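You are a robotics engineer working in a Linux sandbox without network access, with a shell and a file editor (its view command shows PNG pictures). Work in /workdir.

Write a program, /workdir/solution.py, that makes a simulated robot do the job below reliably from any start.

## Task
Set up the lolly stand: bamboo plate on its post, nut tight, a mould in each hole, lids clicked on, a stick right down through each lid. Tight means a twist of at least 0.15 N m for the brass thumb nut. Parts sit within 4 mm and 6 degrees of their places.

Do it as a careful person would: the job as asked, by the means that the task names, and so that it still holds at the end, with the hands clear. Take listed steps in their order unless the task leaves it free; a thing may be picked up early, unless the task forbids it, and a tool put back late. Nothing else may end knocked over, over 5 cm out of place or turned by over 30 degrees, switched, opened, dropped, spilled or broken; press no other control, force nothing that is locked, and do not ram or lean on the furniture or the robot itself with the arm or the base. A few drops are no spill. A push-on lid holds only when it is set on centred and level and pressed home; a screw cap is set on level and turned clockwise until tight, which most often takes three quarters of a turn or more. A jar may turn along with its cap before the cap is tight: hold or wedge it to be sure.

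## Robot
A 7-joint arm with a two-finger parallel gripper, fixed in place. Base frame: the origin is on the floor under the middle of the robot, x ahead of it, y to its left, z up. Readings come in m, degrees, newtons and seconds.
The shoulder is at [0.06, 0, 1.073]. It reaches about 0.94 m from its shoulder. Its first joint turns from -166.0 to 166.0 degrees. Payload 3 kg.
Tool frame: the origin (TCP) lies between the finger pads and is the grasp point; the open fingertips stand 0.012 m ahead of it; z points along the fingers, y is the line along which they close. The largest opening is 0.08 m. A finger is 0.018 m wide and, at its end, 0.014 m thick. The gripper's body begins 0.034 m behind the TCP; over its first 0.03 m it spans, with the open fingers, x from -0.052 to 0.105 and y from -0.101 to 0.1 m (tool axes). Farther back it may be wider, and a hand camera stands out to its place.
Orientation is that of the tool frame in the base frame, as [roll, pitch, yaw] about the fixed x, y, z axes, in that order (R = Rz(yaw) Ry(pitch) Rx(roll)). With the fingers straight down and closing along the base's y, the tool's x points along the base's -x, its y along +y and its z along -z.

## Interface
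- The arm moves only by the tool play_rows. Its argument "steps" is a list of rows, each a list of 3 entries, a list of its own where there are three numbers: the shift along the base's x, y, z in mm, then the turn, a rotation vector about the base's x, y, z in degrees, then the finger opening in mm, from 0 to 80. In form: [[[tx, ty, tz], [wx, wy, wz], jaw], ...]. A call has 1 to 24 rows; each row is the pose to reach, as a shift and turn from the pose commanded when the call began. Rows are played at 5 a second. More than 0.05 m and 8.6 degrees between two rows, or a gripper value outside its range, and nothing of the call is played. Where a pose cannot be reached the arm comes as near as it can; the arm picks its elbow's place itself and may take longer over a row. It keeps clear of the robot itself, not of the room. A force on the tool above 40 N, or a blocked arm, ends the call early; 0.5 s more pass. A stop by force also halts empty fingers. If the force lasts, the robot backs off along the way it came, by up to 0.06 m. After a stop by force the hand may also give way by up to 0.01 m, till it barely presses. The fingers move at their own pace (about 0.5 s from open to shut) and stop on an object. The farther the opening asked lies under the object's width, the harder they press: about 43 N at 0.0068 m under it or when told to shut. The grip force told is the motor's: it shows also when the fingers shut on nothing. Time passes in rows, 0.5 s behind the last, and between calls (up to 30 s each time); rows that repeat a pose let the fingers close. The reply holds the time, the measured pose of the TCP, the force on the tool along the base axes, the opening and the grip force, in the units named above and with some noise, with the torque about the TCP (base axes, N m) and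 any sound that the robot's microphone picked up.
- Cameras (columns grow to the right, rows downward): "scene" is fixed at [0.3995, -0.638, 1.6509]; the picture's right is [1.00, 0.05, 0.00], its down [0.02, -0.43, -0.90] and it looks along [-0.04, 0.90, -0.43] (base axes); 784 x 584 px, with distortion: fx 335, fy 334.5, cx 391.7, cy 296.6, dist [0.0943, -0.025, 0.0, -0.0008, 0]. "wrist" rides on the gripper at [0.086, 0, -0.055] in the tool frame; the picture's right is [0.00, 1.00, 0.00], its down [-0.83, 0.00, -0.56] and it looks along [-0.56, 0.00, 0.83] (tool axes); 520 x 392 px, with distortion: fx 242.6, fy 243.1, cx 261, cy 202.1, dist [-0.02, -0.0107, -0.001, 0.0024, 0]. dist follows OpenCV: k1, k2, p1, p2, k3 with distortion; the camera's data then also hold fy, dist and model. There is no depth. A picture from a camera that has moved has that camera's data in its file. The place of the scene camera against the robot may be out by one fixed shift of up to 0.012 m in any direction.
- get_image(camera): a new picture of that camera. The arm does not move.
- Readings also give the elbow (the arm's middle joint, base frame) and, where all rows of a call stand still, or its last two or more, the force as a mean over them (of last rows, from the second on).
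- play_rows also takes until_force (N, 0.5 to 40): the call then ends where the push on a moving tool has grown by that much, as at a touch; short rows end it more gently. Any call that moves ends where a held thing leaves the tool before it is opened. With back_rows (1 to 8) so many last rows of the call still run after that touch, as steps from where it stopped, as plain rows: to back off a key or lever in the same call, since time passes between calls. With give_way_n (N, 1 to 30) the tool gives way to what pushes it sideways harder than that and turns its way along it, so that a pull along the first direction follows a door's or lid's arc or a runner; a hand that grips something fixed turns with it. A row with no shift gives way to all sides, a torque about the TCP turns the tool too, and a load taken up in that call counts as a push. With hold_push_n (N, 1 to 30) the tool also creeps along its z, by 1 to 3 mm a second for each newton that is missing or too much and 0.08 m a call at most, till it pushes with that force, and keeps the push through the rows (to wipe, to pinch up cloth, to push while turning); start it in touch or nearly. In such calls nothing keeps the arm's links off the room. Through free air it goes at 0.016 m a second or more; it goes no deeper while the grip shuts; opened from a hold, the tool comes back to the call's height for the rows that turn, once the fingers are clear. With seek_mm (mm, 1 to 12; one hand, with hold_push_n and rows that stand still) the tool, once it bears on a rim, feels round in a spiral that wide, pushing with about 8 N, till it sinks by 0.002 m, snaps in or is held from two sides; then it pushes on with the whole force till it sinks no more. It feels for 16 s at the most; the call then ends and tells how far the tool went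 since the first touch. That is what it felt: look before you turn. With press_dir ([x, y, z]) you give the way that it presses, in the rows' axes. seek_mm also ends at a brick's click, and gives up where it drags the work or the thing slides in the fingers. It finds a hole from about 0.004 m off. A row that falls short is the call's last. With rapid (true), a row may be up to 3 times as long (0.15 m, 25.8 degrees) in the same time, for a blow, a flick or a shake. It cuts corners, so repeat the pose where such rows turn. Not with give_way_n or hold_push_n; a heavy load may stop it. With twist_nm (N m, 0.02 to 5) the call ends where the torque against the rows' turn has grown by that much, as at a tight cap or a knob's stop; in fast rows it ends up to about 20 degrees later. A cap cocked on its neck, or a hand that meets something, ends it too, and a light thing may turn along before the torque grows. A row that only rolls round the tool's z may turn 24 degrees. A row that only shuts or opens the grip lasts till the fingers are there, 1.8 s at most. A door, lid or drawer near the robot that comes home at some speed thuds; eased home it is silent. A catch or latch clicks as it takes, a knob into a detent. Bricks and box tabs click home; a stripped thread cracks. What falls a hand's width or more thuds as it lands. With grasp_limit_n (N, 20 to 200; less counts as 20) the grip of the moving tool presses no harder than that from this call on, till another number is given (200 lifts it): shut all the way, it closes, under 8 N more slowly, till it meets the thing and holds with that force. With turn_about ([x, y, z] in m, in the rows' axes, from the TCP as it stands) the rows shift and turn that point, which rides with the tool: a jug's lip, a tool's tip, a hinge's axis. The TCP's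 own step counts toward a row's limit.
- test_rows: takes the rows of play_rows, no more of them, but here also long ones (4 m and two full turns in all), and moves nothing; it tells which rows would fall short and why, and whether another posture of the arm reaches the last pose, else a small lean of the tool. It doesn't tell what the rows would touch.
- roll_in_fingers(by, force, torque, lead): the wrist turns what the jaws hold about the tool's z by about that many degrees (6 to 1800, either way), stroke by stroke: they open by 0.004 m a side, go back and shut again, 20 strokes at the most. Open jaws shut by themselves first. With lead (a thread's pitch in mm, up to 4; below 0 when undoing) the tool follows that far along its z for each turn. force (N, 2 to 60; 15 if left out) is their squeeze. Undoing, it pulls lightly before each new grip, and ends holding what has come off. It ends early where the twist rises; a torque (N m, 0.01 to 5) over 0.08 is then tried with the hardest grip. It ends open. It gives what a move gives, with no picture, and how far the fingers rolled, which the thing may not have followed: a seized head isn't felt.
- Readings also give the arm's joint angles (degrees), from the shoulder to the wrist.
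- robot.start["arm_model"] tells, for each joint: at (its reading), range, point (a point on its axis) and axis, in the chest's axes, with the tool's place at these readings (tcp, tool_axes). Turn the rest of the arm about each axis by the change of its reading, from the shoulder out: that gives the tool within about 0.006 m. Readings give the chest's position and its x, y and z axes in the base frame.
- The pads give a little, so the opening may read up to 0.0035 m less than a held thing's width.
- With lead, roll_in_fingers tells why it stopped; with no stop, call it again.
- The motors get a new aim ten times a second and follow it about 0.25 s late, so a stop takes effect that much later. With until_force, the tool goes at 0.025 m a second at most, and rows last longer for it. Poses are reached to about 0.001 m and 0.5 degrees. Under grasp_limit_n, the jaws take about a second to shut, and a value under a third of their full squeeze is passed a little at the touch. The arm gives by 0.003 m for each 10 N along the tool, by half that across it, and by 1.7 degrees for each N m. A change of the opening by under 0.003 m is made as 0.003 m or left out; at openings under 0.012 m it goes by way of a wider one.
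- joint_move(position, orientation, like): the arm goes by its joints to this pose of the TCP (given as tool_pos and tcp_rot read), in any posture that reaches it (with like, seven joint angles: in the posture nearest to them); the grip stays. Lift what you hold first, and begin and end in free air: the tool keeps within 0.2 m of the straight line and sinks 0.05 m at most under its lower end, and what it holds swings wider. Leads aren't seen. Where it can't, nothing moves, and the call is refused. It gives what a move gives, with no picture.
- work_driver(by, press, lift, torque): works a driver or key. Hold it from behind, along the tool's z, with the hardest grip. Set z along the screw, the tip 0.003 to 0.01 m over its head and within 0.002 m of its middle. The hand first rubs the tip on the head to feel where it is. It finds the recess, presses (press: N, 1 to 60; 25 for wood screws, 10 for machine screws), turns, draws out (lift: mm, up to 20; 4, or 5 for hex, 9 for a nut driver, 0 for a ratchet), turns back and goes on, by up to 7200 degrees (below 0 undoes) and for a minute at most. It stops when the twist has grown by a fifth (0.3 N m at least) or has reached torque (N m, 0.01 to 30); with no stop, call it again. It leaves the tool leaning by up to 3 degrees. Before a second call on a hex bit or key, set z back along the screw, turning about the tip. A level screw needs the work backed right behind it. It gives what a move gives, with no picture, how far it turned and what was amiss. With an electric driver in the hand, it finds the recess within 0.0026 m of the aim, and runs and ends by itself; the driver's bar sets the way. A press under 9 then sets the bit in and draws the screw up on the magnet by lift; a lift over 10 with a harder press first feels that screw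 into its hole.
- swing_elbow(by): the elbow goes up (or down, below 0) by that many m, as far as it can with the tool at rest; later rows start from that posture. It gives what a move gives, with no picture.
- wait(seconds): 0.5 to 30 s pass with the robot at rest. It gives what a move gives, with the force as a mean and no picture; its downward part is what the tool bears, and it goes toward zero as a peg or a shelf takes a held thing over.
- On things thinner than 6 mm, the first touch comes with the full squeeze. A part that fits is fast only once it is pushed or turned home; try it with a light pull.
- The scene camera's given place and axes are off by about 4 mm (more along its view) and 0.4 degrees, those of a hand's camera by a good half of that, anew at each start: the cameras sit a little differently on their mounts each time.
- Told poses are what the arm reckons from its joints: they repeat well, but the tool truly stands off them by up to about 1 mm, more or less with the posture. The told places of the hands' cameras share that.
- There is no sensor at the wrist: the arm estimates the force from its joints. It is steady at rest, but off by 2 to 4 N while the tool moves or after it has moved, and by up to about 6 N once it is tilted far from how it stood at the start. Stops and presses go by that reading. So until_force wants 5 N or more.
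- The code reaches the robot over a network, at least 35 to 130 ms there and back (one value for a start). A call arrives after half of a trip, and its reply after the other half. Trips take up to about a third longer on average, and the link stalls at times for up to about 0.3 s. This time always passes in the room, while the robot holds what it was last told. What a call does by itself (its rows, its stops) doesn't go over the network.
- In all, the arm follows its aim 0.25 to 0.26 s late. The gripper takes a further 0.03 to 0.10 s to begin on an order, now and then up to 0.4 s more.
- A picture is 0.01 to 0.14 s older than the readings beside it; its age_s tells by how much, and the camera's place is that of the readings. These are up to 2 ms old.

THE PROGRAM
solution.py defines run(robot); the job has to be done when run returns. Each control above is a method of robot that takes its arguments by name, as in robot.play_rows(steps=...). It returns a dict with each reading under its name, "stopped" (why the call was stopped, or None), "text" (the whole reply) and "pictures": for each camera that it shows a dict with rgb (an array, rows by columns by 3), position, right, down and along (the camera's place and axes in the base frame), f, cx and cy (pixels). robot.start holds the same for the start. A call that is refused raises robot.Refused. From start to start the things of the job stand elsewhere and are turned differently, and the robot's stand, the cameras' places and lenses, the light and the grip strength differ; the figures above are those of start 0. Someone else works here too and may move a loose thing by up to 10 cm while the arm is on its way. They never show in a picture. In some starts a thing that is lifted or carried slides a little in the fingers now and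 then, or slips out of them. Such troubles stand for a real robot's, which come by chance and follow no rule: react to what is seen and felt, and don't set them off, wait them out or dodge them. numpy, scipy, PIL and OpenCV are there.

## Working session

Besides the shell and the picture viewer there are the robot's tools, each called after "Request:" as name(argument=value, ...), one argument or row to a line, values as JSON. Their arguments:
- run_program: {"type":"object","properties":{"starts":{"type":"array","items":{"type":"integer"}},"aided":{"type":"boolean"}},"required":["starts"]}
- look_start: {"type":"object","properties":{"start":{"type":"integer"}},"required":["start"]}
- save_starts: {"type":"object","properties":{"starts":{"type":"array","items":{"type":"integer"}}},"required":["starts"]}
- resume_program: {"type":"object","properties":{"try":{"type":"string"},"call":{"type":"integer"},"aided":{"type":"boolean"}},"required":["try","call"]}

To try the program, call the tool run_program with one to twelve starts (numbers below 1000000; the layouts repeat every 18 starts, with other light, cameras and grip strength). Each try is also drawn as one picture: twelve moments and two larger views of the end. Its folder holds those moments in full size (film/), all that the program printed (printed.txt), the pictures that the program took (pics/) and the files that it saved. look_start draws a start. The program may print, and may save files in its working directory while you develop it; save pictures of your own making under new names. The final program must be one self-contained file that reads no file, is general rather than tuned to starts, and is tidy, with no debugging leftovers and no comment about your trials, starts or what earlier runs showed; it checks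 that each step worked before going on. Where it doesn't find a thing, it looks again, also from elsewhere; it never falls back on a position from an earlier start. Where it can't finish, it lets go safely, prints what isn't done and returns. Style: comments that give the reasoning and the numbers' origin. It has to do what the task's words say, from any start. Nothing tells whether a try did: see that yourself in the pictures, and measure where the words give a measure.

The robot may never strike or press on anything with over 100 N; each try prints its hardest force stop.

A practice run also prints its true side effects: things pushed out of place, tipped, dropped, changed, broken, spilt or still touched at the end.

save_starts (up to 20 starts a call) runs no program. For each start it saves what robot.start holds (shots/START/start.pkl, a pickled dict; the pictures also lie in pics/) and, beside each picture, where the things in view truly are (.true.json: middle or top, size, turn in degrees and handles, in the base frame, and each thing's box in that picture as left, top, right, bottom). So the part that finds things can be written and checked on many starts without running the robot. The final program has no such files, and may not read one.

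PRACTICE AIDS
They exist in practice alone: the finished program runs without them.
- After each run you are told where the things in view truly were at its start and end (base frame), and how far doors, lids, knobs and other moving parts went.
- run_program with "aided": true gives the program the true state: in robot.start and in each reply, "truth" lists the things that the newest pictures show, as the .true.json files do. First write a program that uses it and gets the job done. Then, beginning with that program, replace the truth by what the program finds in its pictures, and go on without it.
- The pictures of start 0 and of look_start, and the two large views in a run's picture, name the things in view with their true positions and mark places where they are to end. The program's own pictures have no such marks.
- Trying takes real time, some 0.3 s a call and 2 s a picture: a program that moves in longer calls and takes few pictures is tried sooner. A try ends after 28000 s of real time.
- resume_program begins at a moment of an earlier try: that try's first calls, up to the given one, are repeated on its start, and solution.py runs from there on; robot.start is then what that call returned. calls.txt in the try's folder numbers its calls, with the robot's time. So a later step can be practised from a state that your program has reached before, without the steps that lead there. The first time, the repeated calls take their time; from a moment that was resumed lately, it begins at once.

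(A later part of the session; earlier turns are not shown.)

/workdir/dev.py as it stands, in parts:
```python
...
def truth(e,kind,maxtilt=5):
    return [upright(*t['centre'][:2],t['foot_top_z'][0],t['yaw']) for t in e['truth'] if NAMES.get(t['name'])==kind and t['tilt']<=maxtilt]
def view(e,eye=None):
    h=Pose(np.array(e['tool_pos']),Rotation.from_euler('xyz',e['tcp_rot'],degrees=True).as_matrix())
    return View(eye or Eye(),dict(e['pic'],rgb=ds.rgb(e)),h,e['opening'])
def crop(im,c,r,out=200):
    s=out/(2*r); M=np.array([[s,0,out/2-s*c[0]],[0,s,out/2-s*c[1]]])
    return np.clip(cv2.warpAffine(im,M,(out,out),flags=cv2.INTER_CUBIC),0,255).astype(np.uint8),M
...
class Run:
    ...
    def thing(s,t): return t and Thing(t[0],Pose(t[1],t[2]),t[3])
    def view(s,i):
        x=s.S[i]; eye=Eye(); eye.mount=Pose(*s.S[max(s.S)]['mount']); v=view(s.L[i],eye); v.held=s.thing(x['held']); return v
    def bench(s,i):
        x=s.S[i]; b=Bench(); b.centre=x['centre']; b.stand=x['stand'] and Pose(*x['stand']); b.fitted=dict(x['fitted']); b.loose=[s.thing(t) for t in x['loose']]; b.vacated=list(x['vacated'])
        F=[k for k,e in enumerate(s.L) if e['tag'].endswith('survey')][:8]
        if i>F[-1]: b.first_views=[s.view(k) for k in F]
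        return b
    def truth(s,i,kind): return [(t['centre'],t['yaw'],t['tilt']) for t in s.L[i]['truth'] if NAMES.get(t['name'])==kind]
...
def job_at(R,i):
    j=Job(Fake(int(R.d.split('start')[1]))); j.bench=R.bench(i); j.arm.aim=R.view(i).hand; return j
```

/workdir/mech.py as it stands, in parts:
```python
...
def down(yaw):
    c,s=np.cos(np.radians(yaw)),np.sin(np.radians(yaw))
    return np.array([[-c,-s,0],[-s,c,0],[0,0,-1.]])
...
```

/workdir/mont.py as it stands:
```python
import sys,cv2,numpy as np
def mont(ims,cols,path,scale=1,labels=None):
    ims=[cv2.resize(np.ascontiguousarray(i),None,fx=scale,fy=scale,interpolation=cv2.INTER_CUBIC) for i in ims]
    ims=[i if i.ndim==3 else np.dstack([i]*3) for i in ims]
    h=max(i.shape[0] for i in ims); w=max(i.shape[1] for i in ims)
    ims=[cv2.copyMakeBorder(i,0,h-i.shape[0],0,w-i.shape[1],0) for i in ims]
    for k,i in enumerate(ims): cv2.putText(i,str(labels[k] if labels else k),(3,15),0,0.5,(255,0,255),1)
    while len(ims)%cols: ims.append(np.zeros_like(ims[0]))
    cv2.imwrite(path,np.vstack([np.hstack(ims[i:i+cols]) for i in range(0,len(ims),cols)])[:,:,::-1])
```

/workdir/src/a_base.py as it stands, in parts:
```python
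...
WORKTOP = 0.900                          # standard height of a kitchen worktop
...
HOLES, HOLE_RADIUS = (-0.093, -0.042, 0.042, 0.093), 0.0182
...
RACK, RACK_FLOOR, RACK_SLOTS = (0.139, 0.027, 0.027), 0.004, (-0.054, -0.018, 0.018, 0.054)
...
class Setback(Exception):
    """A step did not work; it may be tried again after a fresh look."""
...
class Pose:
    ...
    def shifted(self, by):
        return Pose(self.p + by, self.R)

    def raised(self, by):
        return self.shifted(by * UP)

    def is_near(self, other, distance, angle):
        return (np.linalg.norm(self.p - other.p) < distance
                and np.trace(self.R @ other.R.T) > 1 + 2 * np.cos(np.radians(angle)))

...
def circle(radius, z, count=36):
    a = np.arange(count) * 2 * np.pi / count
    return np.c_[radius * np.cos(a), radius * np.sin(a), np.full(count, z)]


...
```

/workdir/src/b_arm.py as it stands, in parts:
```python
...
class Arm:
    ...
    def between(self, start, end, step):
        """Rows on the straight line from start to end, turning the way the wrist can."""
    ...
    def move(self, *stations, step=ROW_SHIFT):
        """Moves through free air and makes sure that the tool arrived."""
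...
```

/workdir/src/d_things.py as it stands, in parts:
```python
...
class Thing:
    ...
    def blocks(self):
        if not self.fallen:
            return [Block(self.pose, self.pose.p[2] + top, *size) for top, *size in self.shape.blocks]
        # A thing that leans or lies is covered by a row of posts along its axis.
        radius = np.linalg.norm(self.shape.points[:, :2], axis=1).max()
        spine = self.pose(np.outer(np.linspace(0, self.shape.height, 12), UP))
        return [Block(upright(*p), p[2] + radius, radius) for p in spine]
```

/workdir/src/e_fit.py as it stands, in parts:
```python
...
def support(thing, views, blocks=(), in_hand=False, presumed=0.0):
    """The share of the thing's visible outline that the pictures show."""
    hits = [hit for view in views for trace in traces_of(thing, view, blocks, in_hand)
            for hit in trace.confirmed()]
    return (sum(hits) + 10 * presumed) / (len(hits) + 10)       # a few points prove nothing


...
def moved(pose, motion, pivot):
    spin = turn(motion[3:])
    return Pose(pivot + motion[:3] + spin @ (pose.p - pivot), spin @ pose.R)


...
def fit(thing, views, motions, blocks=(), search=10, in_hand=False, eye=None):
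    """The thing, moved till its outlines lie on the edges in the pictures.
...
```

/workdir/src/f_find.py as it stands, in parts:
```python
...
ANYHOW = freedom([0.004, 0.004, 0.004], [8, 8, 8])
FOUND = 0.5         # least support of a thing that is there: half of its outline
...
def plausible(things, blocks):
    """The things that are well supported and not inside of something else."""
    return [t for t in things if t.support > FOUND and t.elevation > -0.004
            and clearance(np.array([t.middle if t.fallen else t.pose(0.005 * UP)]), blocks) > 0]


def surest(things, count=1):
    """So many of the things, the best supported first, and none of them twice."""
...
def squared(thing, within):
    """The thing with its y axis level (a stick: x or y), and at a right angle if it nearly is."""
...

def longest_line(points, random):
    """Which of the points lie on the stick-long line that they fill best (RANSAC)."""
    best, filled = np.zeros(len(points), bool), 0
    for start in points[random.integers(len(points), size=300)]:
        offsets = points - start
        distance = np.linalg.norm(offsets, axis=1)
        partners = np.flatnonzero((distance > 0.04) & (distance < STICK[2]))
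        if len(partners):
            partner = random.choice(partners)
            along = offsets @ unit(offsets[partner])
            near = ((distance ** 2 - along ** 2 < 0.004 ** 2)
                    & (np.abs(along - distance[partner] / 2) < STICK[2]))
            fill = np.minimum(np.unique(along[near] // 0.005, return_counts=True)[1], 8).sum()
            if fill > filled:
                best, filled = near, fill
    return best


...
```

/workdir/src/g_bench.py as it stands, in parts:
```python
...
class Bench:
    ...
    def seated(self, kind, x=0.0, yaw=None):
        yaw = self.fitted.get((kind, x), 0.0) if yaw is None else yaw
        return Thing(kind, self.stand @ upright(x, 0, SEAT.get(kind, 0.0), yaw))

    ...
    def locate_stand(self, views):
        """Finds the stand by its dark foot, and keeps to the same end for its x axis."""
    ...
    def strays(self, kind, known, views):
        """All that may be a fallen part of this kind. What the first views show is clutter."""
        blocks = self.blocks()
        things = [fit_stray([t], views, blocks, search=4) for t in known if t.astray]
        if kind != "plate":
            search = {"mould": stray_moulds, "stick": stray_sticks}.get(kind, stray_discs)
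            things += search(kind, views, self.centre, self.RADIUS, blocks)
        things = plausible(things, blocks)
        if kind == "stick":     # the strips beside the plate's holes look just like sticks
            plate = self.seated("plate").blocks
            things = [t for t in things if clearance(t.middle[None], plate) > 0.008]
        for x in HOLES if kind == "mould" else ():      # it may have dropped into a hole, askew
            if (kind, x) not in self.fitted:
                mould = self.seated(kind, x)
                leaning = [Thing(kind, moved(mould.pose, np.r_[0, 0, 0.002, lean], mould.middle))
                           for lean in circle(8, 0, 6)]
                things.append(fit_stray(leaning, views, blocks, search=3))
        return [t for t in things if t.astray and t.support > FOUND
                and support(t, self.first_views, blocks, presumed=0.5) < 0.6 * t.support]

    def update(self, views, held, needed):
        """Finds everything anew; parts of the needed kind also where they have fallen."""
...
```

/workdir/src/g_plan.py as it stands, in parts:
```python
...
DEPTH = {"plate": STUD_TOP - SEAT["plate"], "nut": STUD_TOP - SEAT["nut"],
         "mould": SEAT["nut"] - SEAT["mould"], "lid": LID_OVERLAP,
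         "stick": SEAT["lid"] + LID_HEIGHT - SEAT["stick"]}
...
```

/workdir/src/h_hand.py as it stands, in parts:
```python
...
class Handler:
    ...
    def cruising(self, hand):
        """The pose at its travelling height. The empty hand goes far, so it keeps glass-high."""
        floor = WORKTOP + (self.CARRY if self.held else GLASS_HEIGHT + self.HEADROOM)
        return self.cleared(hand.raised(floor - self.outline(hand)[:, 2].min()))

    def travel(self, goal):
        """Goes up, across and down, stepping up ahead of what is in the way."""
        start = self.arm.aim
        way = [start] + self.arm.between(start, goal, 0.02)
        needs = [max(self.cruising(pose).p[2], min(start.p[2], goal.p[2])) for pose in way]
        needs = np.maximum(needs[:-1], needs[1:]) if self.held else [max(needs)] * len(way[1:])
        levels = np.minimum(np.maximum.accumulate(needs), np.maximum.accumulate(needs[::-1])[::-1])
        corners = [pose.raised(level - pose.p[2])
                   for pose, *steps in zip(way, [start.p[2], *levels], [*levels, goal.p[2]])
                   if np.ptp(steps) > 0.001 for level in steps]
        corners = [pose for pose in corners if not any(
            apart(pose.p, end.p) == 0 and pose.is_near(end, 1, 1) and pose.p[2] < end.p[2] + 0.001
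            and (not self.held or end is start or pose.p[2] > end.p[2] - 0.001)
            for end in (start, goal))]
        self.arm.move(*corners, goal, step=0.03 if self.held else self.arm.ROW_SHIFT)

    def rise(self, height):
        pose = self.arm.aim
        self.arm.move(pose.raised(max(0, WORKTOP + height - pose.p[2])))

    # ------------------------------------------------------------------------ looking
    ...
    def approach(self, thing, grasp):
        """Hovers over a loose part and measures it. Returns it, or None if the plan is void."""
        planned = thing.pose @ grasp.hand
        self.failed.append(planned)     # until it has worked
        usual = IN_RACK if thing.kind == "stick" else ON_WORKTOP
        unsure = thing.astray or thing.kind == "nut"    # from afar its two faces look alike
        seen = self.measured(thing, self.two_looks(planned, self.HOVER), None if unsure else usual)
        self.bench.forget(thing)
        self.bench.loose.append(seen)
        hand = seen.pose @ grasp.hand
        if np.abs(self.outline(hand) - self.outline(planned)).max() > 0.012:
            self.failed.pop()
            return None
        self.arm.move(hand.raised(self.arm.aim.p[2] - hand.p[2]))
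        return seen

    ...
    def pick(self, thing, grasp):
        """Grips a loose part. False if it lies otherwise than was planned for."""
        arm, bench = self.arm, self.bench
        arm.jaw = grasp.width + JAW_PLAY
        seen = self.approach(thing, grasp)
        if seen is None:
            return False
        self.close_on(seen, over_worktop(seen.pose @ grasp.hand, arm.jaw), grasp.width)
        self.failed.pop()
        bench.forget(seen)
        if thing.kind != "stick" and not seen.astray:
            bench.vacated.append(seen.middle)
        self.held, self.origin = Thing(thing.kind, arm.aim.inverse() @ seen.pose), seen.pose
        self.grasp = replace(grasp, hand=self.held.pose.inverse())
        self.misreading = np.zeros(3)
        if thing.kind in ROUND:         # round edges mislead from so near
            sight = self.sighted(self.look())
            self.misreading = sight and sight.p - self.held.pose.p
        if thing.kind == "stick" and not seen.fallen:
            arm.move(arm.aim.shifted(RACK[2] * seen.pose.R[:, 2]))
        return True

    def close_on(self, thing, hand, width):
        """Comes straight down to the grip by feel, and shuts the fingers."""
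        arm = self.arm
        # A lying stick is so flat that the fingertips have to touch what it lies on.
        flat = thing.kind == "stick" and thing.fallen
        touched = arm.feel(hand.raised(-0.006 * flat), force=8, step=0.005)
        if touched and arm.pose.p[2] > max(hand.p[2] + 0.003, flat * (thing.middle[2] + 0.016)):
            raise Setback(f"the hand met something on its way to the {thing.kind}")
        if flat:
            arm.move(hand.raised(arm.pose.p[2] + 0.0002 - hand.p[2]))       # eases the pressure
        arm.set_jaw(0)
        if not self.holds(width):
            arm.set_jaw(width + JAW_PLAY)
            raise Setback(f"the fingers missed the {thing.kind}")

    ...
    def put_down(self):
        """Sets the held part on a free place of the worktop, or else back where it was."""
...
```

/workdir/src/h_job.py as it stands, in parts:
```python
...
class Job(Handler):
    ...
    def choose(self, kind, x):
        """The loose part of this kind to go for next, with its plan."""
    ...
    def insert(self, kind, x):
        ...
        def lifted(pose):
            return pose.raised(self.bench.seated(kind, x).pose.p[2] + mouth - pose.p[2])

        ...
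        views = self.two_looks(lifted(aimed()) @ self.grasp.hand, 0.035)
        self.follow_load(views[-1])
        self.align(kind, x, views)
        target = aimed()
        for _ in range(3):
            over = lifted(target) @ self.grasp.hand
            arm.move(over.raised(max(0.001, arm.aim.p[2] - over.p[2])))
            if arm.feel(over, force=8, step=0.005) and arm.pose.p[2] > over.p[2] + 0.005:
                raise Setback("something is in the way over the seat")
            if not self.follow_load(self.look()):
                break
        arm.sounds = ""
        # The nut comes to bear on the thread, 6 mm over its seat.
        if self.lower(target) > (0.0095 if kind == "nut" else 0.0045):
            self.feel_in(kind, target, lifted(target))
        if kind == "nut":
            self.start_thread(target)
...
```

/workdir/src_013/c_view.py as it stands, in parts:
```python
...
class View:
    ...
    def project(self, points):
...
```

```bash
cd /workdir && python - <<'E'
import re
s=open('src/h_hand.py').read()
a=s.index('    def travel(self, goal):'); b=s.index('    def rise(self')
s=s[:a]+'''    def travel(self, goal):
        """Goes up, across and down. A load stays low, and is raised only where it has to be."""
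        start, top = self.arm.aim, goal.p[2]
        way = [start] + self.arm.between(start, goal, 0.02)
        needs = np.array([self.cruising(pose).p[2] for pose in way])
        needs = top + 0.008 * np.ceil((needs - top) / 0.008 - 0.1)      # few steps, not many
        needs = np.maximum(needs[:-1], needs[1:] if self.held else needs.max())
        levels = np.minimum(np.maximum.accumulate(needs), np.maximum.accumulate(needs[::-1])[::-1])
        levels = np.maximum(levels, min(start.p[2], top))
        corners = [start.at_height(levels[0])] if levels[0] > start.p[2] + 0.001 else []
        for pose, before, after in zip(way[1:], levels, levels[1:]):
            if before != after:
                corners += [pose.at_height(before), pose.at_height(after)]
        if levels[-1] > top or (self.held and levels[-1] < top):
            corners.append(goal.at_height(levels[-1]))
        self.arm.move(*corners, goal, step=0.03 if self.held else self.arm.ROW_SHIFT)

'''+s[b:]
s=s.replace('''        pose = self.arm.aim
        self.arm.move(pose.raised(max(0, WORKTOP + height - pose.p[2])))
''','''        self.arm.move(self.arm.aim.at_height(max(self.arm.aim.p[2], WORKTOP + height)))
''')
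s=s.replace("self.arm.move(hand.raised(self.arm.aim.p[2] - hand.p[2]))","self.arm.move(hand.at_height(self.arm.aim.p[2]))")
s=s.replace("arm.move(hand.raised(arm.pose.p[2] + 0.0002 - hand.p[2]))       # eases","arm.move(hand.at_height(arm.pose.p[2] + 0.0002))        # eases")
open('src/h_hand.py','w').write(s)
s=open('src/a_base.py').read()
s=s.replace('''    def is_near(self''','''    def at_height(self, z):
        return self.raised(z - self.p[2])

    def is_near(self''')
open('src/a_base.py','w').write(s)
s=open('src/h_job.py').read()
s=s.replace("return pose.raised(self.bench.seated(kind, x).pose.p[2] + mouth - pose.p[2])","return pose.at_height(self.bench.seated(kind, x).pose.p[2] + mouth)")
open('src/h_job.py','w').write(s)
E
python build.py log drop; cat dev.py; cat t18.py; cat t22.py; cat t20.py; cat rep.sh lq.sh lg.sh; ls runs | tail -20
```

```text
import glob,ds,numpy as np,cv2,sys,os
from mont import mont
np.set_printoptions(suppress=True,linewidth=200,precision=2)
for _f in sorted(glob.glob('/workdir/src/[a-h]_*.py')): exec(compile(open(_f).read(),_f,'exec'))
RUNS=['runs/007_start5']+sorted(glob.glob('runs/009*'))
NAMES={'lolly stand':'stand','bamboo plate':'plate','brass thumb nut':'nut','lolly mould':'mould','slotted lid':'lid','lolly stick':'stick','drinking glass':'glass'}
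TALL={'stand':.067,'plate':.008,'nut':.015,'mould':.078,'lid':.022,'stick':.125,'glass':.109}
def truth(e,kind,maxtilt=5):
    return [upright(*t['centre'][:2],t['foot_top_z'][0],t['yaw']) for t in e['truth'] if NAMES.get(t['name'])==kind and t['tilt']<=maxtilt]
def view(e,eye=None):
    h=Pose(np.array(e['tool_pos']),Rotation.from_euler('xyz',e['tcp_rot'],degrees=True).as_matrix())
    return View(eye or Eye(),dict(e['pic'],rgb=ds.rgb(e)),h,e['opening'])
def crop(im,c,r,out=200):
    s=out/(2*r); M=np.array([[s,0,out/2-s*c[0]],[0,s,out/2-s*c[1]]])
    return np.clip(cv2.warpAffine(im,M,(out,out),flags=cv2.INTER_CUBIC),0,255).astype(np.uint8),M
def overlay(v,things,c=None,r=None,out=300,in_hand=False,blocks=()):
    P=v.project(np.vstack([t.pose(t.shape.points) for t in things])); P=np.clip(P,0,[520,392])
    if c is None: c=(P.min(0)+P.max(0))/2; r=np.ptp(P,axis=0).max()/2+6
    im,M=crop(v.rgb*190,c,r,out)
    for t in things:
        for tr in traces_of(t,v,blocks,in_hand):
            for p,ok in zip(tr.pixels,tr.confirmed()): cv2.circle(im,tuple(np.int32((M@np.r_[p,1]).round())),1,(0,0,255) if ok else (255,0,0),-1)
    return im
FLAT=freedom([.004,.004,0],[0,0,3])
def calibrated(L):
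    eye=Eye(); C=[e for e in L if e['tag']=='calib']; V=[view(e,eye) for e in C]
    t=Thing('plate',truth(C[0],'plate')[0])
    for k in range(2): t=fit(t,V,FLAT,eye=eye)
    return eye,t,V
import pickle
class Run:
    def __init__(s,d):
        d=d if d.startswith('runs') else 'runs/'+d.replace('_','_start'); s.d=d; s.L=ds.load(d); s.S={}
        with open(d+'/states.pkl','rb') as f:
            while True:
                try: x=pickle.load(f); s.S[x['pic']]=x
                except EOFError: break
    def thing(s,t): return t and Thing(t[0],Pose(t[1],t[2]),t[3])
    def view(s,i):
        x=s.S[i]; eye=Eye(); eye.mount=Pose(*s.S[max(s.S)]['mount']); v=view(s.L[i],eye); v.held=s.thing(x['held']); return v
    def bench(s,i):
        x=s.S[i]; b=Bench(); b.centre=x['centre']; b.stand=x['stand'] and Pose(*x['stand']); b.fitted=dict(x['fitted']); b.loose=[s.thing(t) for t in x['loose']]; b.vacated=list(x['vacated'])
        F=[k for k,e in enumerate(s.L) if e['tag'].endswith('survey')][:8]
        if i>F[-1]: b.first_views=[s.view(k) for k in F]
        return b
    def truth(s,i,kind): return [(t['centre'],t['yaw'],t['tilt']) for t in s.L[i]['truth'] if NAMES.get(t['name'])==kind]
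def draw(v,things):
    im=np.clip(v.rgb*190,0,255).astype(np.uint8)
    for t in things:
        for c in t.shape.contours[:1]: cv2.polylines(im,[cv2.convexHull(np.int32(np.clip(v.project(t.pose(c.points)),-2000,2000)))],True,(255,0,0) if t.fallen else (0,0,255))
    return im
class Fake:
    Refused=KeyError
    def __init__(s,n): s.start=pickle.load(open('shots/%d/start.pkl'%(n%18),'rb'))
def job_at(R,i):
    j=Job(Fake(int(R.d.split('start')[1]))); j.bench=R.bench(i); j.arm.aim=R.view(i).hand; return j
from dev import *
import time
cv2.setNumThreads(1)
for d in sys.argv[1:]:
    R=Run(d); S=[i for i,e in enumerate(R.L) if e['tag'].endswith('survey')]
    for j in range(0,len(S),8):
        I=S[j:j+8]
        if len(I)<8: continue
        V=[R.view(i) for i in I]; b=R.bench(I[0]); 
        need=[k for k in ('plate','nut','mould','lid','stick') if sum(a==k for a,_ in b.fitted)<SHAPES[k].count][0]
        t=time.time()
        try: b.update(V,V[-1].held,need)
        except Setback as e: print(e)
        o=[]
        for th in b.loose:
            if th.kind=='glass': continue
            T=[x for i in I for x in R.truth(i,th.kind)]
            x=min(T,key=lambda x:np.linalg.norm(x[0]-th.middle)) if T else None
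            e=1000*np.linalg.norm(x[0]-th.middle) if x else 0
            if th.astray or e>3.5 or th.support<.7: o.append('%s%s %.2f e%.0f%s'%(th.kind[:3],'F%.0f@%.0f'%(th.pose.lean,1000*th.elevation) if th.astray else '',th.support,e,' t%.0f'%x[2] if x and x[2] else ''))
        print(d,I[0],need,'%.0fs'%(time.time()-t),''.join(t.kind[0] for t in b.loose),'|'.join(o))
from dev import *
import time
for d,i,kind in [('014_8',213,'lid'),('014_7',238,'lid')]:
    R=Run(d); j=job_at(R,i); arm=j.arm
    th=[t for t in j.bench.loose if t.kind==kind and t.astray][0]; B=j.bench.blocks(but=th); print(d,th.middle,th.pose.lean)
    st={}
    for g in grasps(th):
        h=th.pose@g.hand; hd,lean=arm.split(h); c=strain(arm,h,g.width+JAW_PLAY,.05,B)
        k=round(lean[1]); 
        if c<st.get(k,(np.inf,))[0] or k not in st: st[k]=(c,g,hd,h(hand_points(g.width+JAW_PLAY))[:,2].min()-WORKTOP)
    for k in sorted(st):
        c,g,hd,low=st[k]; P=j.free_poses(th,g)
        if P:
            b=best_target(arm,g,P,.03,B,th.pose@g.hand)
            print(k,'pick %.1f low %.1f'%(c,1000*low),len(P),'put %.1f'%b[0],sorted({(round(arm.split(p@g.hand)[1][1]),round(1000*((p@g.hand)(hand_points(g.width+JAW_PLAY))[:,2].min()-WORKTOP))) for _,p in P}))
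from dev import *
cv2.setNumThreads(1)
for d in sys.argv[1:]:
    R=Run(d); I=[i for i,e in enumerate(R.L) if 'pick>two_looks' in e['tag']][::2]; o=[]
    for i in I:
        b=R.bench(i); V=[R.view(i),R.view(i+1)]
        th=min([t for t in b.loose if t.kind!='glass'],key=lambda t:apart(t.middle,V[1].hand.p))
        if th.kind not in ('nut','lid') or th.fallen: continue
        B=b.blocks(but=th); a=fit(th,V,ON_WORKTOP,B,14); r=fit_stray([th.reversed],V,B,14); s=fit_stray([th,th.reversed],V,B,14)
        o.append('%s %.2f/%.2f/r%.2f%s'%(th.kind[0],a.support,s.support,r.support,' ASTRAY %.0f@%.0f'%(s.pose.lean,1000*s.elevation) if s.astray or s.pose.lean>.1 else ''))
    print(d,' '.join(o))
#!/bin/bash
# rep.sh PREFIX : short account of each try
for d in $(ls -d runs/$1_start* | sort -V); do
  echo "== ${d#runs/} $(tail -1 $d/out.txt | cut -c1-80) t=$(grep -o 't=[0-9]*' $d/out.txt | tail -1 | cut -c3-) stops=$(grep -c 'torque grew' $d/rows.txt) proof=$(grep -c 'proves_tight>roll' $d/rows.txt) jm=$(grep -c ' join ' $d/rows.txt)"
  grep -E "^   !|SEEK|PRESS|SLID|Error|Giving|line [0-9]+" $d/out.txt | sed 's/  */ /g' | cut -c1-${2:-130} | head -${3:-12}
done
#!/bin/bash
# lq.sh RUN FROM TO : only what concerns recoveries
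./lg.sh $1 ${2:-0} ${3:-999} "sighted|follow_load ERR|measured (stand|plate)|calib|ended early|push|NOT THERE \(last fit [a-z]+ 0\.[012]|lean [0-3]\.[0-9] ERR .* tilt [0-3]$|lower [a-z]+ -?[0-3]\.|choose [a-z]+ \[.*direct|close_on dz -?0\.[0-9] open ([2345][0-9]|[12])\.|could not be" | sed -E '/survey/s/ (rac|lid|sti|mou|nut|pla) 0\.[0-9]+//g; s/ yaw [-0-9.]+//; s/ t=[0-9]+ cpu=[0-9]+//; s/^[0-9]+\///; s/ \(last fit.* ([0-9.]+)\)/ \1/; s/secure DONE True/OK/; s/ can be seen and gripped//' | uniq | cut -c1-120
#!/bin/bash
# lg.sh RUN FROMPIC TOPIC
awk -v a=$2 -v b=$3 '{split($1,x,"/"); if(x[2]!="")p=x[2]+0; if(p>=a&&p<=b&&$1!="Setback")print}' runs/${1/_/_start}/out.txt | sed 's/  */ /g; s/\[ /[/g; s/ \]/]/g; s/ gla 0\...//g; s/; the commanded pose is now the measured one//; s/is not where it should be/NOT THERE/' | grep -vE "${4:-^$}" | cut -c1-400
010_start6
010_start7
010_start8
010_start9
011_start0
012_start0
013_start1
013_start10
013_start15
013_start17
013_start2
013_start3
013_start5
013_start6
014_start0
014_start4
014_start7
014_start8
015_start0
016_start0
```

```bash
cd /workdir && cat > t25.py <<'E'
from dev import *
import time
cv2.setNumThreads(1)
for d in sys.argv[1:]:
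    R=Run(d); S=[i for i,e in enumerate(R.L) if e['tag'].endswith('survey')]
    for j in range(0,len(S),8):
        I=S[j:j+8]
        if len(I)<8: continue
        V=[R.view(i) for i in I]; J=job_at(R,I[0]); b=J.bench
        nxt=[e for e in R.L[I[-1]+1:I[-1]+2]]
        todo=[(k,x) for k,x in J.steps if (k,x) not in b.fitted]
        last=max([J.steps.index(k) for k in b.fitted] or [-1]); need,x=J.steps[min(last+1,13)]
        t=time.time()
        try: b.update(V,V[-1].held,need)
        except Setback as e: print(e)
        o=[]
        for th in b.loose:
            if th.kind=='glass': continue
            T=[y for i in I for y in R.truth(i,th.kind)]
            y=min(T,key=lambda y:np.linalg.norm(y[0]-th.middle)) if T else None
            e=1000*np.linalg.norm(y[0]-th.middle) if y else 0
            if th.astray or e>3.5: o.append('%s%s %.2f e%.0f%s'%(th.kind[:3],'F%.0f@%.0f'%(th.pose.lean,1000*th.elevation) if th.astray else '',th.support,e,' t%.0f'%y[2] if y and y[2] else ''))
        t1=time.time()
        try:
            th,g,direct=J.choose(need,x); c='%s%.0f %s'%(th.kind[:3],th.pose.lean,'direct' if direct else 'MOVE' if g.drag is None else 'DRAG')
        except Setback as e: c='NONE'
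        print(d,I[0],need,'%.0f+%.0fs'%(t1-t,time.time()-t1),''.join(t.kind[0] for t in b.loose),'|'.join(o),'->',c,flush=True)
E
(OMP_NUM_THREADS=1 timeout 560 python t25.py 014_0 014_4 > o0.txt 2>&1 &) ; OMP_NUM_THREADS=1 timeout 560 python t25.py 014_7 014_8 > o1.txt 2>&1; sleep 5; cat o0.txt o1.txt
```

```text
014_0 6 plate 12+0s prllllnmmmmssssgggg  -> pla0 direct
014_0 27 nut 16+1s rllllnmmmmssssgg  -> nut0 direct
014_0 48 mould 22+5s rllllmmmmmmssssgggg mouF90@0 0.69 e4 t90|mouF175@5 0.55 e187|mouF163@-2 0.53 e143 -> mou0 direct
014_0 69 mould 23+5s rllllmmmmssssgggg mouF90@0 0.71 e1 t90|mouF90@0 0.57 e4 t90|mouF180@0 0.53 e135 -> mou0 direct
014_0 89 mould 24+5s rllllmmmssssggg mouF90@0 0.80 e1 t90|mouF90@0 0.65 e1 t90|mouF164@-4 0.52 e88 -> mou90 MOVE
014_0 99 mould 23+5s rllllmmmssssgggg mouF90@0 0.77 e1 t90|mouF90@0 0.73 e1 t90|mouF180@0 0.51 e85 -> mou90 MOVE
014_0 109 mould 23+5s rllllmmmssssgggg mouF90@0 0.71 e1 t90|mouF90@0 0.67 e1 t90|mouF166@1 0.55 e86 -> mou90 MOVE
014_0 119 mould 24+3s rllllmmssssgg mouF90@0 0.79 e1 t90|mouF90@0 0.65 e1 t90 -> mou90 MOVE
014_0 129 mould 21+7s rllllmmmmssssgggg mouF90@0 0.76 e0 t90|mouF90@0 0.74 e1 t90|mouF165@-4 0.52 e139|mouF174@6 0.51 e85 -> mou90 MOVE
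014_0 139 mould 22+6s rllllmmmssssgggg mouF90@0 0.74 e1 t90|mouF90@0 0.69 e1 t90|mouF166@2 0.59 e85 -> mou90 MOVE
014_0 152 mould 21+3s rllllmmssssggg mouF90@0 0.79 e1 t90|mouF90@0 0.60 e1 t90 -> mou90 MOVE
014_0 173 lid 25+2s rlllssssgggg  -> lid0 direct
014_0 193 lid 30+1s rllssssgggg sti 0.00 e37 t1 -> lid0 direct
014_0 212 stick 18+2s rllsssssggg stiF90@0 0.94 e0 t90|stiF81@17 0.90 e1 t99|sti 0.00 e37 t1|sti 0.00 e36 t1 -> sti90 direct
014_0 224 stick 18+2s rllsssssgggg stiF90@0 0.94 e0 t90|stiF82@18 0.92 e1 t99|sti 0.25 e34 t1|sti 0.00 e34 t1 -> sti90 direct
014_0 243 stick 20+2s rllsssssgggg stiF90@-0 0.98 e1 t90|stiF98@18 0.92 e2 t99|sti 0.00 e38 t1|sti 0.00 e39 t1 -> sti90 direct
014_4 6 plate 8+0s prllllnmmmmssssgggg  -> pla0 direct
014_4 26 nut 10+1s rllllnmmmmssssggg  -> nut0 direct
014_4 50 mould 16+2s rllllmmmmmssssgg mouF176@1 0.61 e188 -> mou176 DRAG
014_4 71 mould 17+6s rllllmmmssssgggg mouF166@7 0.54 e50 -> mou0 direct
014_4 94 mould 15+1s rllllmssssggg mouF159@11 0.69 e3 t27 -> mou159 MOVE
014_7 6 plate 11+0s prllllnmmmmssssgggg  -> pla0 direct
014_7 32 nut 16+1s rllllnmmmmssssggg  -> nut0 direct
014_7 55 nut 15+7s rllllnmmmmssssgg  -> nut0 direct
014_7 78 mould 22+29s rllllmmmmmmssssgggg mouF90@0 0.80 e2 t90|mouF160@6 0.59 e226|mouF170@4 0.53 e275 -> mou90 MOVE
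014_7 101 mould 23+26s rllllmmmmmssssggg mouF90@0 0.86 e2 t90|mouF159@-1 0.66 e137 t21|mouF174@9 0.62 e3 t21|mouF172@10 0.56 e87 t21 -> mou159 DRAG
014_7 116 mould 20+19s rllllmmmmssssggg mouF90@0 0.83 e2 t90|mouF167@10 0.80 e3 t21|mouF165@11 0.65 e138 t21|mouF167@9 0.62 e86 t21 -> mou90 MOVE
014_7 126 mould 21+24s rllllmmmmssssgggg mouF90@0 0.83 e2 t90|mouF173@4 0.68 e7 t20|mouF160@9 0.51 e140 t20 -> mou90 MOVE
014_7 140 mould 20+14s rllllmmmmssssgg mouF11@9 0.84 e2 t11|mouF90@0 0.83 e2 t90|mouF158@2 0.66 e52 t11|mouF172@6 0.66 e5 t18 -> mou11 MOVE
014_7 154 mould 17+13s rllllmmmmssssgg mouF90@0 0.84 e2 t90|mouF11@10 0.84 e2 t11|mouF18@10 0.81 e2 t18|mouF164@11 0.68 e53 t11 -> mou11 MOVE
014_7 179 mould 17+11s rllllmmmssssgggg mouF90@0 0.86 e2 t90|mouF12@10 0.84 e1 t13|mouF160@4 0.55 e55 -> mou12 MOVE
014_7 189 mould 16+9s rllllmmssssggg mouF12@9 0.85 e1 t13|mouF90@0 0.82 e2 t90 -> mou12 MOVE
014_7 211 mould 16+8s rllllmmssssgg mouF90@0 0.87 e2 t90|mouF164@6 0.53 e56 -> mou90 MOVE
014_7 222 mould 15+11s rlllmmmssssgggg mouF90@0 0.83 e2 t90|mouF160@10 0.74 e3 t28|mouF168@10 0.59 e53 -> mou160 MOVE
014_7 230 mould 15+11s rlllmmmssssggg mouF90@0 0.85 e2 t90|mouF162@10 0.75 e3 t28|mouF172@9 0.57 e52 -> mou162 MOVE
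014_7 251 lid 35+2s rlllssssggg lidF99@0 0.91 e1 t99 -> lid99 MOVE
Traceback (most recent call last):
  File "/workdir/t25.py", line 25, in <module>
    th,g,direct=J.choose(need,x); c='%s%.0f %s'%(th.kind[:3],th.pose.lean,'direct' if direct else 'MOVE' if g.drag is None else 'DRAG')
                ~~~~~~~~^^^^^^^^
  File "/workdir/src/h_job.py", line 99, in choose
    cost, grasp, direct = self.plan(thing, x)
                          ~~~~~~~~~^^^^^^^^^^
  File "/workdir/src/h_job.py", line 83, in plan
    seats = self.targets(kind, x)
  File "/workdir/src/h_job.py", line 68, in targets
    slot = self.bench.fitted["lid", x]
           ~~~~~~~~~~~~~~~~~^^^^^^^^^^
KeyError: ('lid', -0.042)
```

```bash
cd /workdir && cat > t26.py <<'E'
from dev import *
ims=[]
for d,i0 in [('014_7',222),('014_4',94),('014_7',116)]:
    R=Run(d)
    for i in range(i0,i0+8):
        T=[t for t in R.truth(i,'mould') if 5<t[2]<60]
        if not T: continue
        v=R.view(i); c=v.project(np.array(T[0][0])[None])[0]
        if 30<c[0]<490 and 30<c[1]<330 and len(ims)%4<4:
            ims.append(crop(v.rgb*190,c,60,300)[0]); print(d,i,T)
mont(ims,4) if False else None
n=len(ims); ims+= [ims[0]*0]*((-n)%4)
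cv2.imwrite('v/m.png',np.vstack([np.hstack(ims[k:k+4]) for k in range(0,len(ims),4)])[...,::-1])
E
python t26.py; cat o0.txt | tail -8
```

```text
014_7 222 [([0.298, 0.624, 0.951], 6.0, 28)]
014_7 223 [([0.298, 0.624, 0.951], 6.0, 28)]
014_7 224 [([0.298, 0.624, 0.951], 6.0, 28)]
014_7 226 [([0.298, 0.624, 0.951], 6.0, 28)]
014_7 227 [([0.298, 0.624, 0.951], 6.0, 28)]
014_7 228 [([0.298, 0.624, 0.951], 6.0, 28)]
014_4 94 [([0.282, 0.566, 0.951], 140.0, 27)]
014_4 95 [([0.282, 0.566, 0.951], 140.0, 27)]
014_4 96 [([0.282, 0.566, 0.951], 140.0, 27)]
014_4 98 [([0.282, 0.566, 0.951], 140.0, 27)]
014_4 99 [([0.282, 0.566, 0.951], 140.0, 27)]
014_4 100 [([0.282, 0.566, 0.951], 140.0, 27)]
014_7 116 [([0.391, 0.519, 0.952], 11.0, 21), ([0.417, 0.297, 1.155], 119.0, 11)]
014_7 117 [([0.391, 0.519, 0.952], 11.0, 21), ([0.252, 0.422, 1.154], 145.0, 11)]
014_7 118 [([0.391, 0.519, 0.952], 11.0, 21), ([0.047, 0.464, 1.155], 171.0, 11)]
014_7 120 [([0.391, 0.519, 0.952], 11.0, 21), ([0.17, 0.665, 1.155], 160.0, 11)]
014_7 121 [([0.391, 0.519, 0.952], 11.0, 21), ([0.338, 0.614, 1.155], 145.0, 11)]
014_7 122 [([0.391, 0.519, 0.952], 11.0, 21), ([0.487, 0.522, 1.155], 130.0, 11)]
014_0 224 stick 18+2s rllsssssgggg stiF90@0 0.94 e0 t90|stiF82@18 0.92 e1 t99|sti 0.25 e34 t1|sti 0.00 e34 t1 -> sti90 direct
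014_0 243 stick 20+2s rllsssssgggg stiF90@-0 0.98 e1 t90|stiF98@18 0.92 e2 t99|sti 0.00 e38 t1|sti 0.00 e39 t1 -> sti90 direct
014_4 6 plate 8+0s prllllnmmmmssssgggg  -> pla0 direct
014_4 26 nut 10+1s rllllnmmmmssssggg  -> nut0 direct
014_4 50 mould 16+2s rllllmmmmmssssgg mouF176@1 0.61 e188 -> mou176 DRAG
014_4 71 mould 17+6s rllllmmmssssgggg mouF166@7 0.54 e50 -> mou0 direct
014_4 94 mould 15+1s rllllmssssggg mouF159@11 0.69 e3 t27 -> mou159 MOVE
014_4 102 mould 15+1s rllllmssssgg mouF90@0 0.79 e1 t90 -> mou90 MOVE
```

View /workdir/v/m.png

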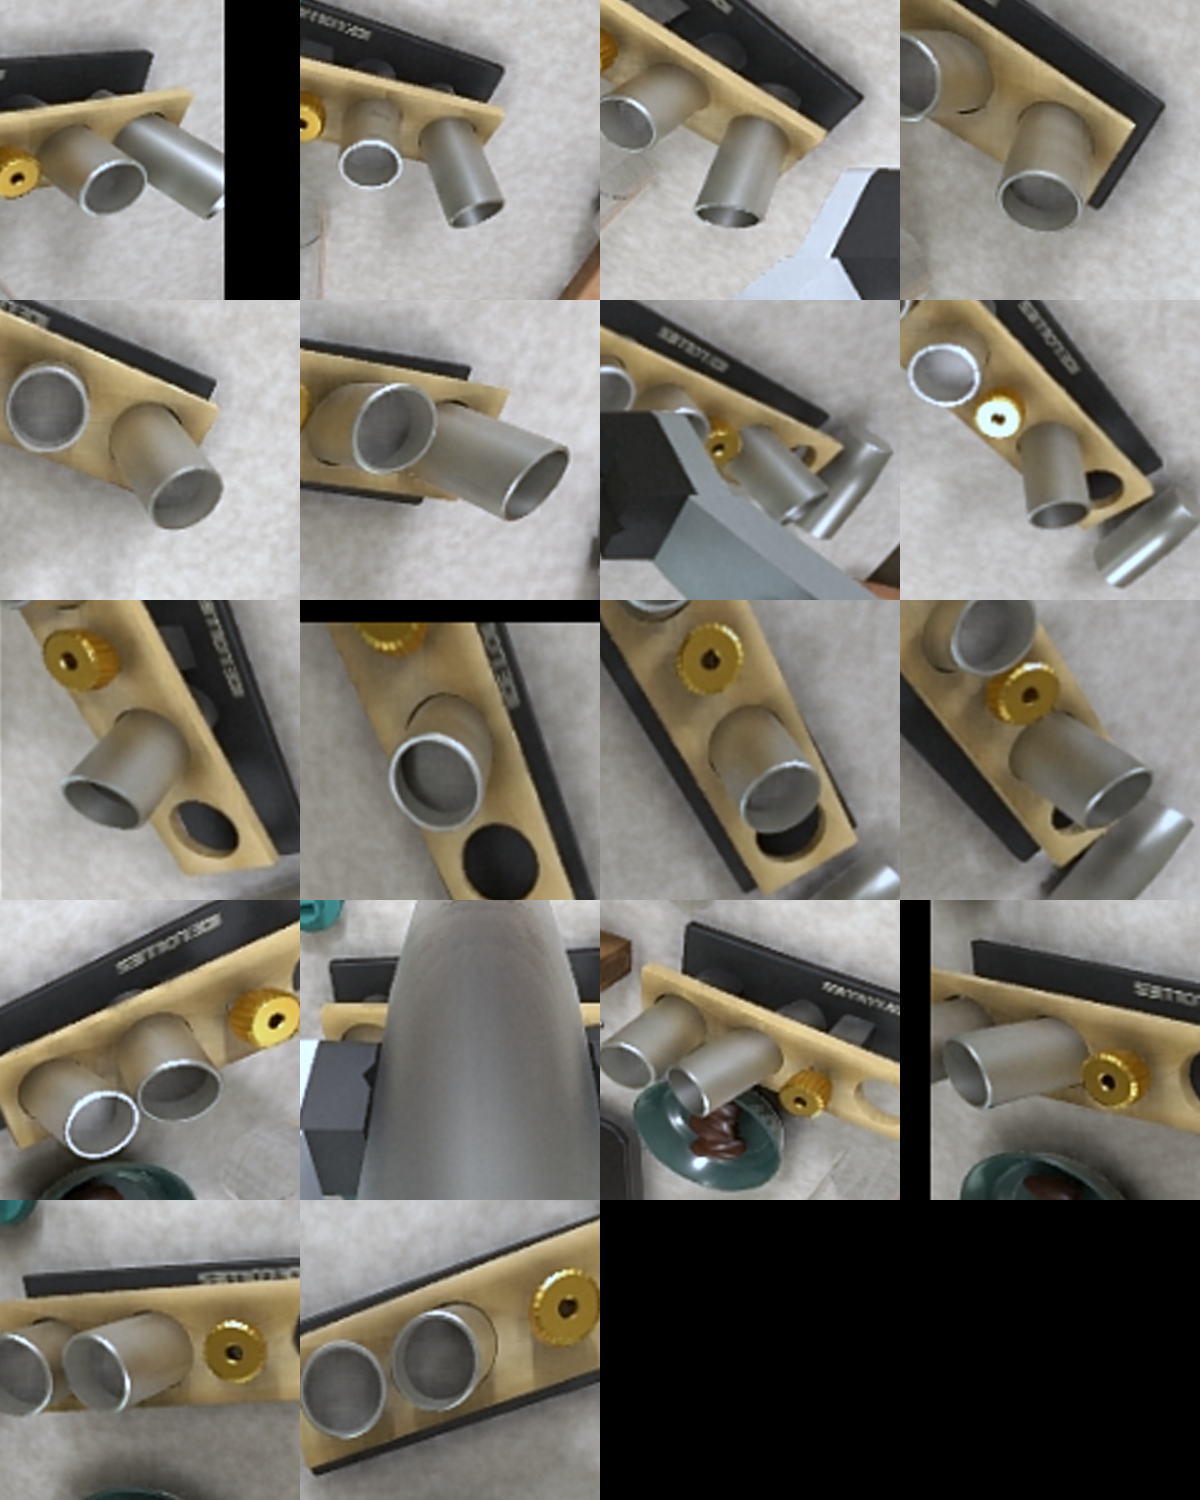

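```bash
cd /workdir && cat > t27.py <<'E'
from dev import *
import time
cv2.setNumThreads(1)
for d in sys.argv[1:]:
    R=Run(d); S=[i for i,e in enumerate(R.L) if e['tag'].endswith('survey')]
    for j in range(0,len(S),8):
        I=S[j:j+8]
        if len(I)<8: continue
        V=[R.view(i) for i in I]; b=R.bench(I[0])
        if ('plate',0.0) not in b.fitted or any(k=='lid' for k,_ in b.fitted): continue
        b.locate_stand(V); b.loose=[]; B=b.blocks(); o=[]; t0=time.time()
        T=[y for i in I for y in R.truth(i,'mould')]
        for x in HOLES:
            if ('mould',x) in b.fitted: continue
            m=b.seated('mould',x)
            L=[Thing('mould',moved(m.pose,np.r_[0,0,0.002,lean],m.middle)) for lean in np.vstack([circle(10,0,6),circle(22,0,10)])]
            th=surest([fit(t,V,ANYHOW,B,3) for t in L])[0]
            y=min(T,key=lambda y:np.linalg.norm(y[0]-th.middle)); e=1000*np.linalg.norm(y[0]-th.middle)
            o.append('%.2f l%.0f e%.0f'%(th.support,th.pose.lean,e)+(' t%d'%y[2] if e<15 else ''))
        print(d,I[0],'%.0fs'%(time.time()-t0),' | '.join(o),flush=True)
E
(OMP_NUM_THREADS=1 timeout 560 python t27.py 014_0 014_4 > o0.txt 2>&1 &) ; OMP_NUM_THREADS=1 timeout 560 python t27.py 014_7 014_8 > o1.txt 2>&1; sleep 5; cat o0.txt o1.txt
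```

```text
014_0 27 8s 0.39 l14 e266 | 0.39 l27 e211 | 0.37 l22 e131 | 0.35 l11 e79
014_0 48 9s 0.36 l11 e312 | 0.35 l26 e264 | 0.42 l31 e184 | 0.48 l14 e144
014_0 69 7s 0.35 l12 e50 | 0.37 l12 e136 | 0.38 l21 e143
014_0 89 5s 0.38 l28 e78 | 0.35 l10 e135
014_0 99 5s 0.41 l26 e83 | 0.46 l13 e137
014_0 109 4s 0.38 l23 e84 | 0.39 l19 e133
014_0 119 3s 0.39 l28 e78 | 0.33 l23 e138
014_0 129 3s 0.43 l31 e89 | 0.46 l14 e137
014_0 139 3s 0.37 l23 e84 | 0.39 l21 e139
014_0 152 3s 0.35 l27 e86 | 0.34 l23 e138
014_4 26 5s 0.41 l22 e323 | 0.48 l10 e273 | 0.36 l18 e190 | 0.38 l14 e139
014_4 50 6s 0.37 l25 e322 | 0.41 l17 e274 | 0.47 l24 e191 | 0.42 l10 e138
014_4 71 5s 0.35 l13 e49 | 0.39 l25 e124 | 0.43 l18 e73
014_4 94 3s 0.86 l27 e1 t27 | 0.30 l20 e47
014_4 102 3s 0.84 l29 e2 t27 | 0.27 l16 e46
014_4 110 4s 0.86 l26 e1 t27 | 0.31 l25 e42
014_4 125 3s 0.81 l25 e1 t25 | 0.90 l2 e0 t0
014_4 133 3s 0.81 l26 e2 t25 | 0.90 l2 e1 t0
014_4 141 3s 0.79 l25 e1 t25 | 0.90 l2 e0 t0
014_4 154 3s 0.82 l24 e1 t24 | 0.88 l1 e1 t0
014_4 162 3s 0.78 l25 e1 t24 | 0.88 l2 e1 t0
014_4 170 4s 0.81 l25 e1 t24 | 0.89 l1 e1 t0
014_4 181 4s 0.78 l25 e1 t24 | 0.90 l2 e1 t0
014_4 189 4s 0.82 l26 e2 t24 | 0.86 l2 e1 t0
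014_4 197 4s 0.79 l24 e1 t24 | 0.89 l1 e1 t0
014_4 110 mould 18+2s rllllmmssssgggg mouF90@0 0.76 e1 t90|mouF159@11 0.65 e3 t27 -> mou90 MOVE
014_4 125 mould 30+3s rllllmmssssgg mouF2@10 0.90 e0|mouF159@12 0.69 e2 t25 -> mou2 direct
014_7 32 8s 0.45 l13 e271 | 0.46 l10 e225 | 0.46 l9 e141 | 0.43 l23 e93
014_7 55 8s 0.41 l4 e275 | 0.36 l22 e225 | 0.43 l9 e142 | 0.45 l11 e92
014_7 78 9s 0.45 l8 e275 | 0.45 l14 e225 | 0.36 l28 e140 | 0.40 l15 e93
014_7 101 7s 0.88 l21 e2 t21 | 0.49 l8 e86 | 0.44 l15 e137
014_7 116 6s 0.84 l20 e2 t21 | 0.49 l26 e91 | 0.51 l10 e140
014_7 126 5s 0.86 l20 e2 t20 | 0.38 l30 e90 | 0.45 l19 e137
014_7 140 5s 0.85 l18 e2 t18 | 0.85 l10 e2 t11 | 0.47 l15 e51
014_7 154 4s 0.83 l17 e2 t18 | 0.83 l11 e1 t11 | 0.47 l12 e52
014_7 179 3s 0.84 l13 e1 t13 | 0.38 l16 e54
014_7 189 3s 0.85 l12 e1 t13 | 0.39 l19 e53
014_7 211 3s 0.39 l13 e56 | 0.90 l27 e2 t28
014_7 222 3s 0.48 l17 e51 | 0.91 l27 e2 t28
014_7 230 3s 0.51 l11 e52 | 0.89 l26 e2 t28
014_8 28 5s 0.41 l18 e261 | 0.49 l11 e211 | 0.39 l14 e124 | 0.40 l18 e77
014_8 44 6s 0.35 l10 e105 | 0.39 l21 e140 | 0.45 l10 e126 | 0.43 l27 e79
014_8 65 5s 0.38 l23 e53 | 0.36 l26 e132 | 0.39 l16 e144
014_8 77 4s 0.48 l11 e50 | 0.43 l25 e132 | 0.34 l18 e144
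014_8 97 3s 0.43 l10 e86 | 0.41 l24 e131
014_8 109 3s 0.34 l11 e84 | 0.41 l22 e132
014_8 119 3s 0.41 l25 e81 | 0.34 l21 e137
014_8 133 3s 0.41 l28 e83 | 0.43 l26 e130
014_8 143 4s 0.36 l25 e82 | 0.37 l22 e133
014_8 155 4s 0.41 l24 e82 | 0.35 l20 e137
014_8 170 4s 0.43 l28 e83 | 0.42 l15 e133
014_8 182 4s 0.36 l26 e82 | 0.41 l22 e132
```

```bash
cd /workdir && pkill -f t25.py; python - <<'E'
s=open('src/g_bench.py').read()
a=s.index('        for x in HOLES if kind == "mould" else ():'); b=s.index('        return [t for t in things if t.astray and t.support > FOUND')
s=s[:a]+'''        if kind == "mould":
            for x in HOLES:
                if (kind, x) not in self.fitted:
                    things += wedged_moulds(self.seated(kind, x), views, blocks)
'''+s[b:]
s=s.replace('''        return [t for t in things if t.astray and t.support > FOUND
                and support(t, self.first_views, blocks, presumed=0.5) < 0.6 * t.support]''','''        return [t for t in things
                if t.astray and support(t, self.first_views, blocks, presumed=0.5) < 0.6 * t.support]''')
open('src/g_bench.py','w').write(s)
s=open('src/f_find.py').read()
s=s.replace('''def longest_line(''','''def wedged_moulds(seated, views, blocks):
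    """A mould that has dropped into this hole askew, if any. The stand's edges fake up to half."""
    starts = [replace(seated, pose=moved(seated.pose, np.r_[0, 0, 0.002, lean], seated.middle))
              for lean in np.vstack([circle(10, 0, 6), circle(22, 0, 10)])]
    moulds = surest([fit(start, views, ANYHOW, blocks, search=3) for start in starts])
    return [squared(mould, 0) for mould in moulds if mould.support > FOUND + 0.15]


def longest_line(''')
open('src/f_find.py','w').write(s)
s=open('src/h_hand.py').read()
s=s.replace('''        if thing.kind == "stick" and not seen.fallen:
            arm.move(arm.aim.shifted(RACK[2] * seen.pose.R[:, 2]))
''','''        if seen.pose.lean < 45 and seen.elevation > 0.002:      # out of a slot or hole, endwise
            depth = RACK[2] if thing.kind == "stick" else DEPTH[thing.kind]
            arm.move(arm.aim.shifted(depth * seen.pose.R[:, 2]), step=0.015)
''')
open('src/h_hand.py','w').write(s)
s=open('src/h_job.py').read()
s=s.replace('''                raise Setback("something is in the way over the seat")''','''                arm.move(arm.aim.raised(0.02))
                self.put_down()
                raise Setback("something is in the way over the seat")''')
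open('src/h_job.py','w').write(s)
E
sed -i 's/need,x=J.steps\[min(last+1,13)\]/need,x=[(k,x) for k,x in J.steps[last+1:]+[J.steps[13]] if k not in ("lid","stick") or (J.RECEIVER[k],x) in b.fitted or (k,x)==J.steps[13]][0]/; s/except Setback as e: c=/except (Setback,KeyError) as e: c=/; s/for j in range(0,len(S),8):/for j in range(int(os.environ.get("FROM",0))*8,len(S),8):/' t25.py
(FROM=13 OMP_NUM_THREADS=1 timeout 560 python t25.py 014_7 > o0.txt 2>&1; OMP_NUM_THREADS=1 timeout 200 python t20.py 013_1 013_2 014_7 >> o0.txt 2>&1 ) & FROM=2 OMP_NUM_THREADS=1 timeout 560 python t25.py 014_8 > o1.txt 2>&1; wait; cat o0.txt o1.txt
```

```text
014_7 230 mould 21+10s rlllmmssssggg mouF26@10 0.89 e2 t28|mouF90@0 0.85 e2 t90 -> mou26 MOVE
014_7 251 lid 60+3s rlllssssggg lidF99@0 0.91 e1 t99 -> lid99 MOVE
014_7 280 stick 30+0s rlsssgggg sti 0.12 e38 t1 -> sti1 direct
013_1 n 0.84/0.85/r0.84 l 0.95/0.91/r0.91 l 0.95/0.95/r0.94 l 0.95/0.95/r0.95 ASTRAY 0@-0 l 0.95/0.95/r0.95
013_2 n 0.89/0.91/r0.91 l 0.94/0.93/r0.93 ASTRAY 0@-0 l 0.94/0.94/r0.94 ASTRAY 0@-0 l 0.95/0.94/r0.94 ASTRAY 0@-1 l 0.94/0.92/r0.92
014_7 n 0.91/0.91/r0.92 n 0.91/0.92/r0.92 n 0.90/0.91/r0.91 n 0.91/0.90/r0.90 n 0.90/0.90/r0.90 n 0.85/0.85/r0.85 n 0.86/0.87/r0.87 n 0.88/0.87/r0.87 n 0.85/0.85/r0.85 n 0.89/0.89/r0.89 n 0.90/0.90/r0.90 n 0.90/0.89/r0.89 l 0.94/0.94/r0.94 ASTRAY 0@0 l 0.95/0.89/r0.91 l 0.94/0.95/r0.95 ASTRAY 0@0 l 0.94/0.92/r0.92
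014_8 44 mould 25+4s rllllmmmmssssggg mouF90@0 0.58 e24 t90 -> mou0 direct
014_8 65 mould 31+1s rllllmssssgggg  -> mou0 direct
014_8 77 mould 31+5s rllllmmssssgggg mouF82@-2 0.55 e26 t90 -> mou0 direct
014_8 97 mould 29+4s rllllmssssggg mouF82@-1 0.56 e24 t90 -> mou82 MOVE
014_8 109 mould 28+0s rllllssssgggg  -> NONE
014_8 119 mould 27+0s rllllssssgggg  -> NONE
014_8 133 mould 29+4s rllllmssssggg mouF90@0 0.55 e23 t90 -> mou90 MOVE
014_8 143 mould 26+5s rllllmssssgggg mouF83@-1 0.54 e26 t90 -> mou83 MOVE
014_8 155 mould 30+4s rllllmssssgggg mouF83@-3 0.53 e24 t90 -> mou83 MOVE
014_8 170 mould 27+5s rlllmssssggg mouF90@0 0.54 e23 t90 -> mou90 MOVE
014_8 182 mould 23+0s rlllssssgggg  -> NONE
014_8 205 lid 59+4s rlllssssgggg lidF180@0 0.96 e1 t180 -> lid180 MOVE
014_8 232 stick 25+0s rlsssggg sti 0.01 e39 t1 -> sti1 direct
```

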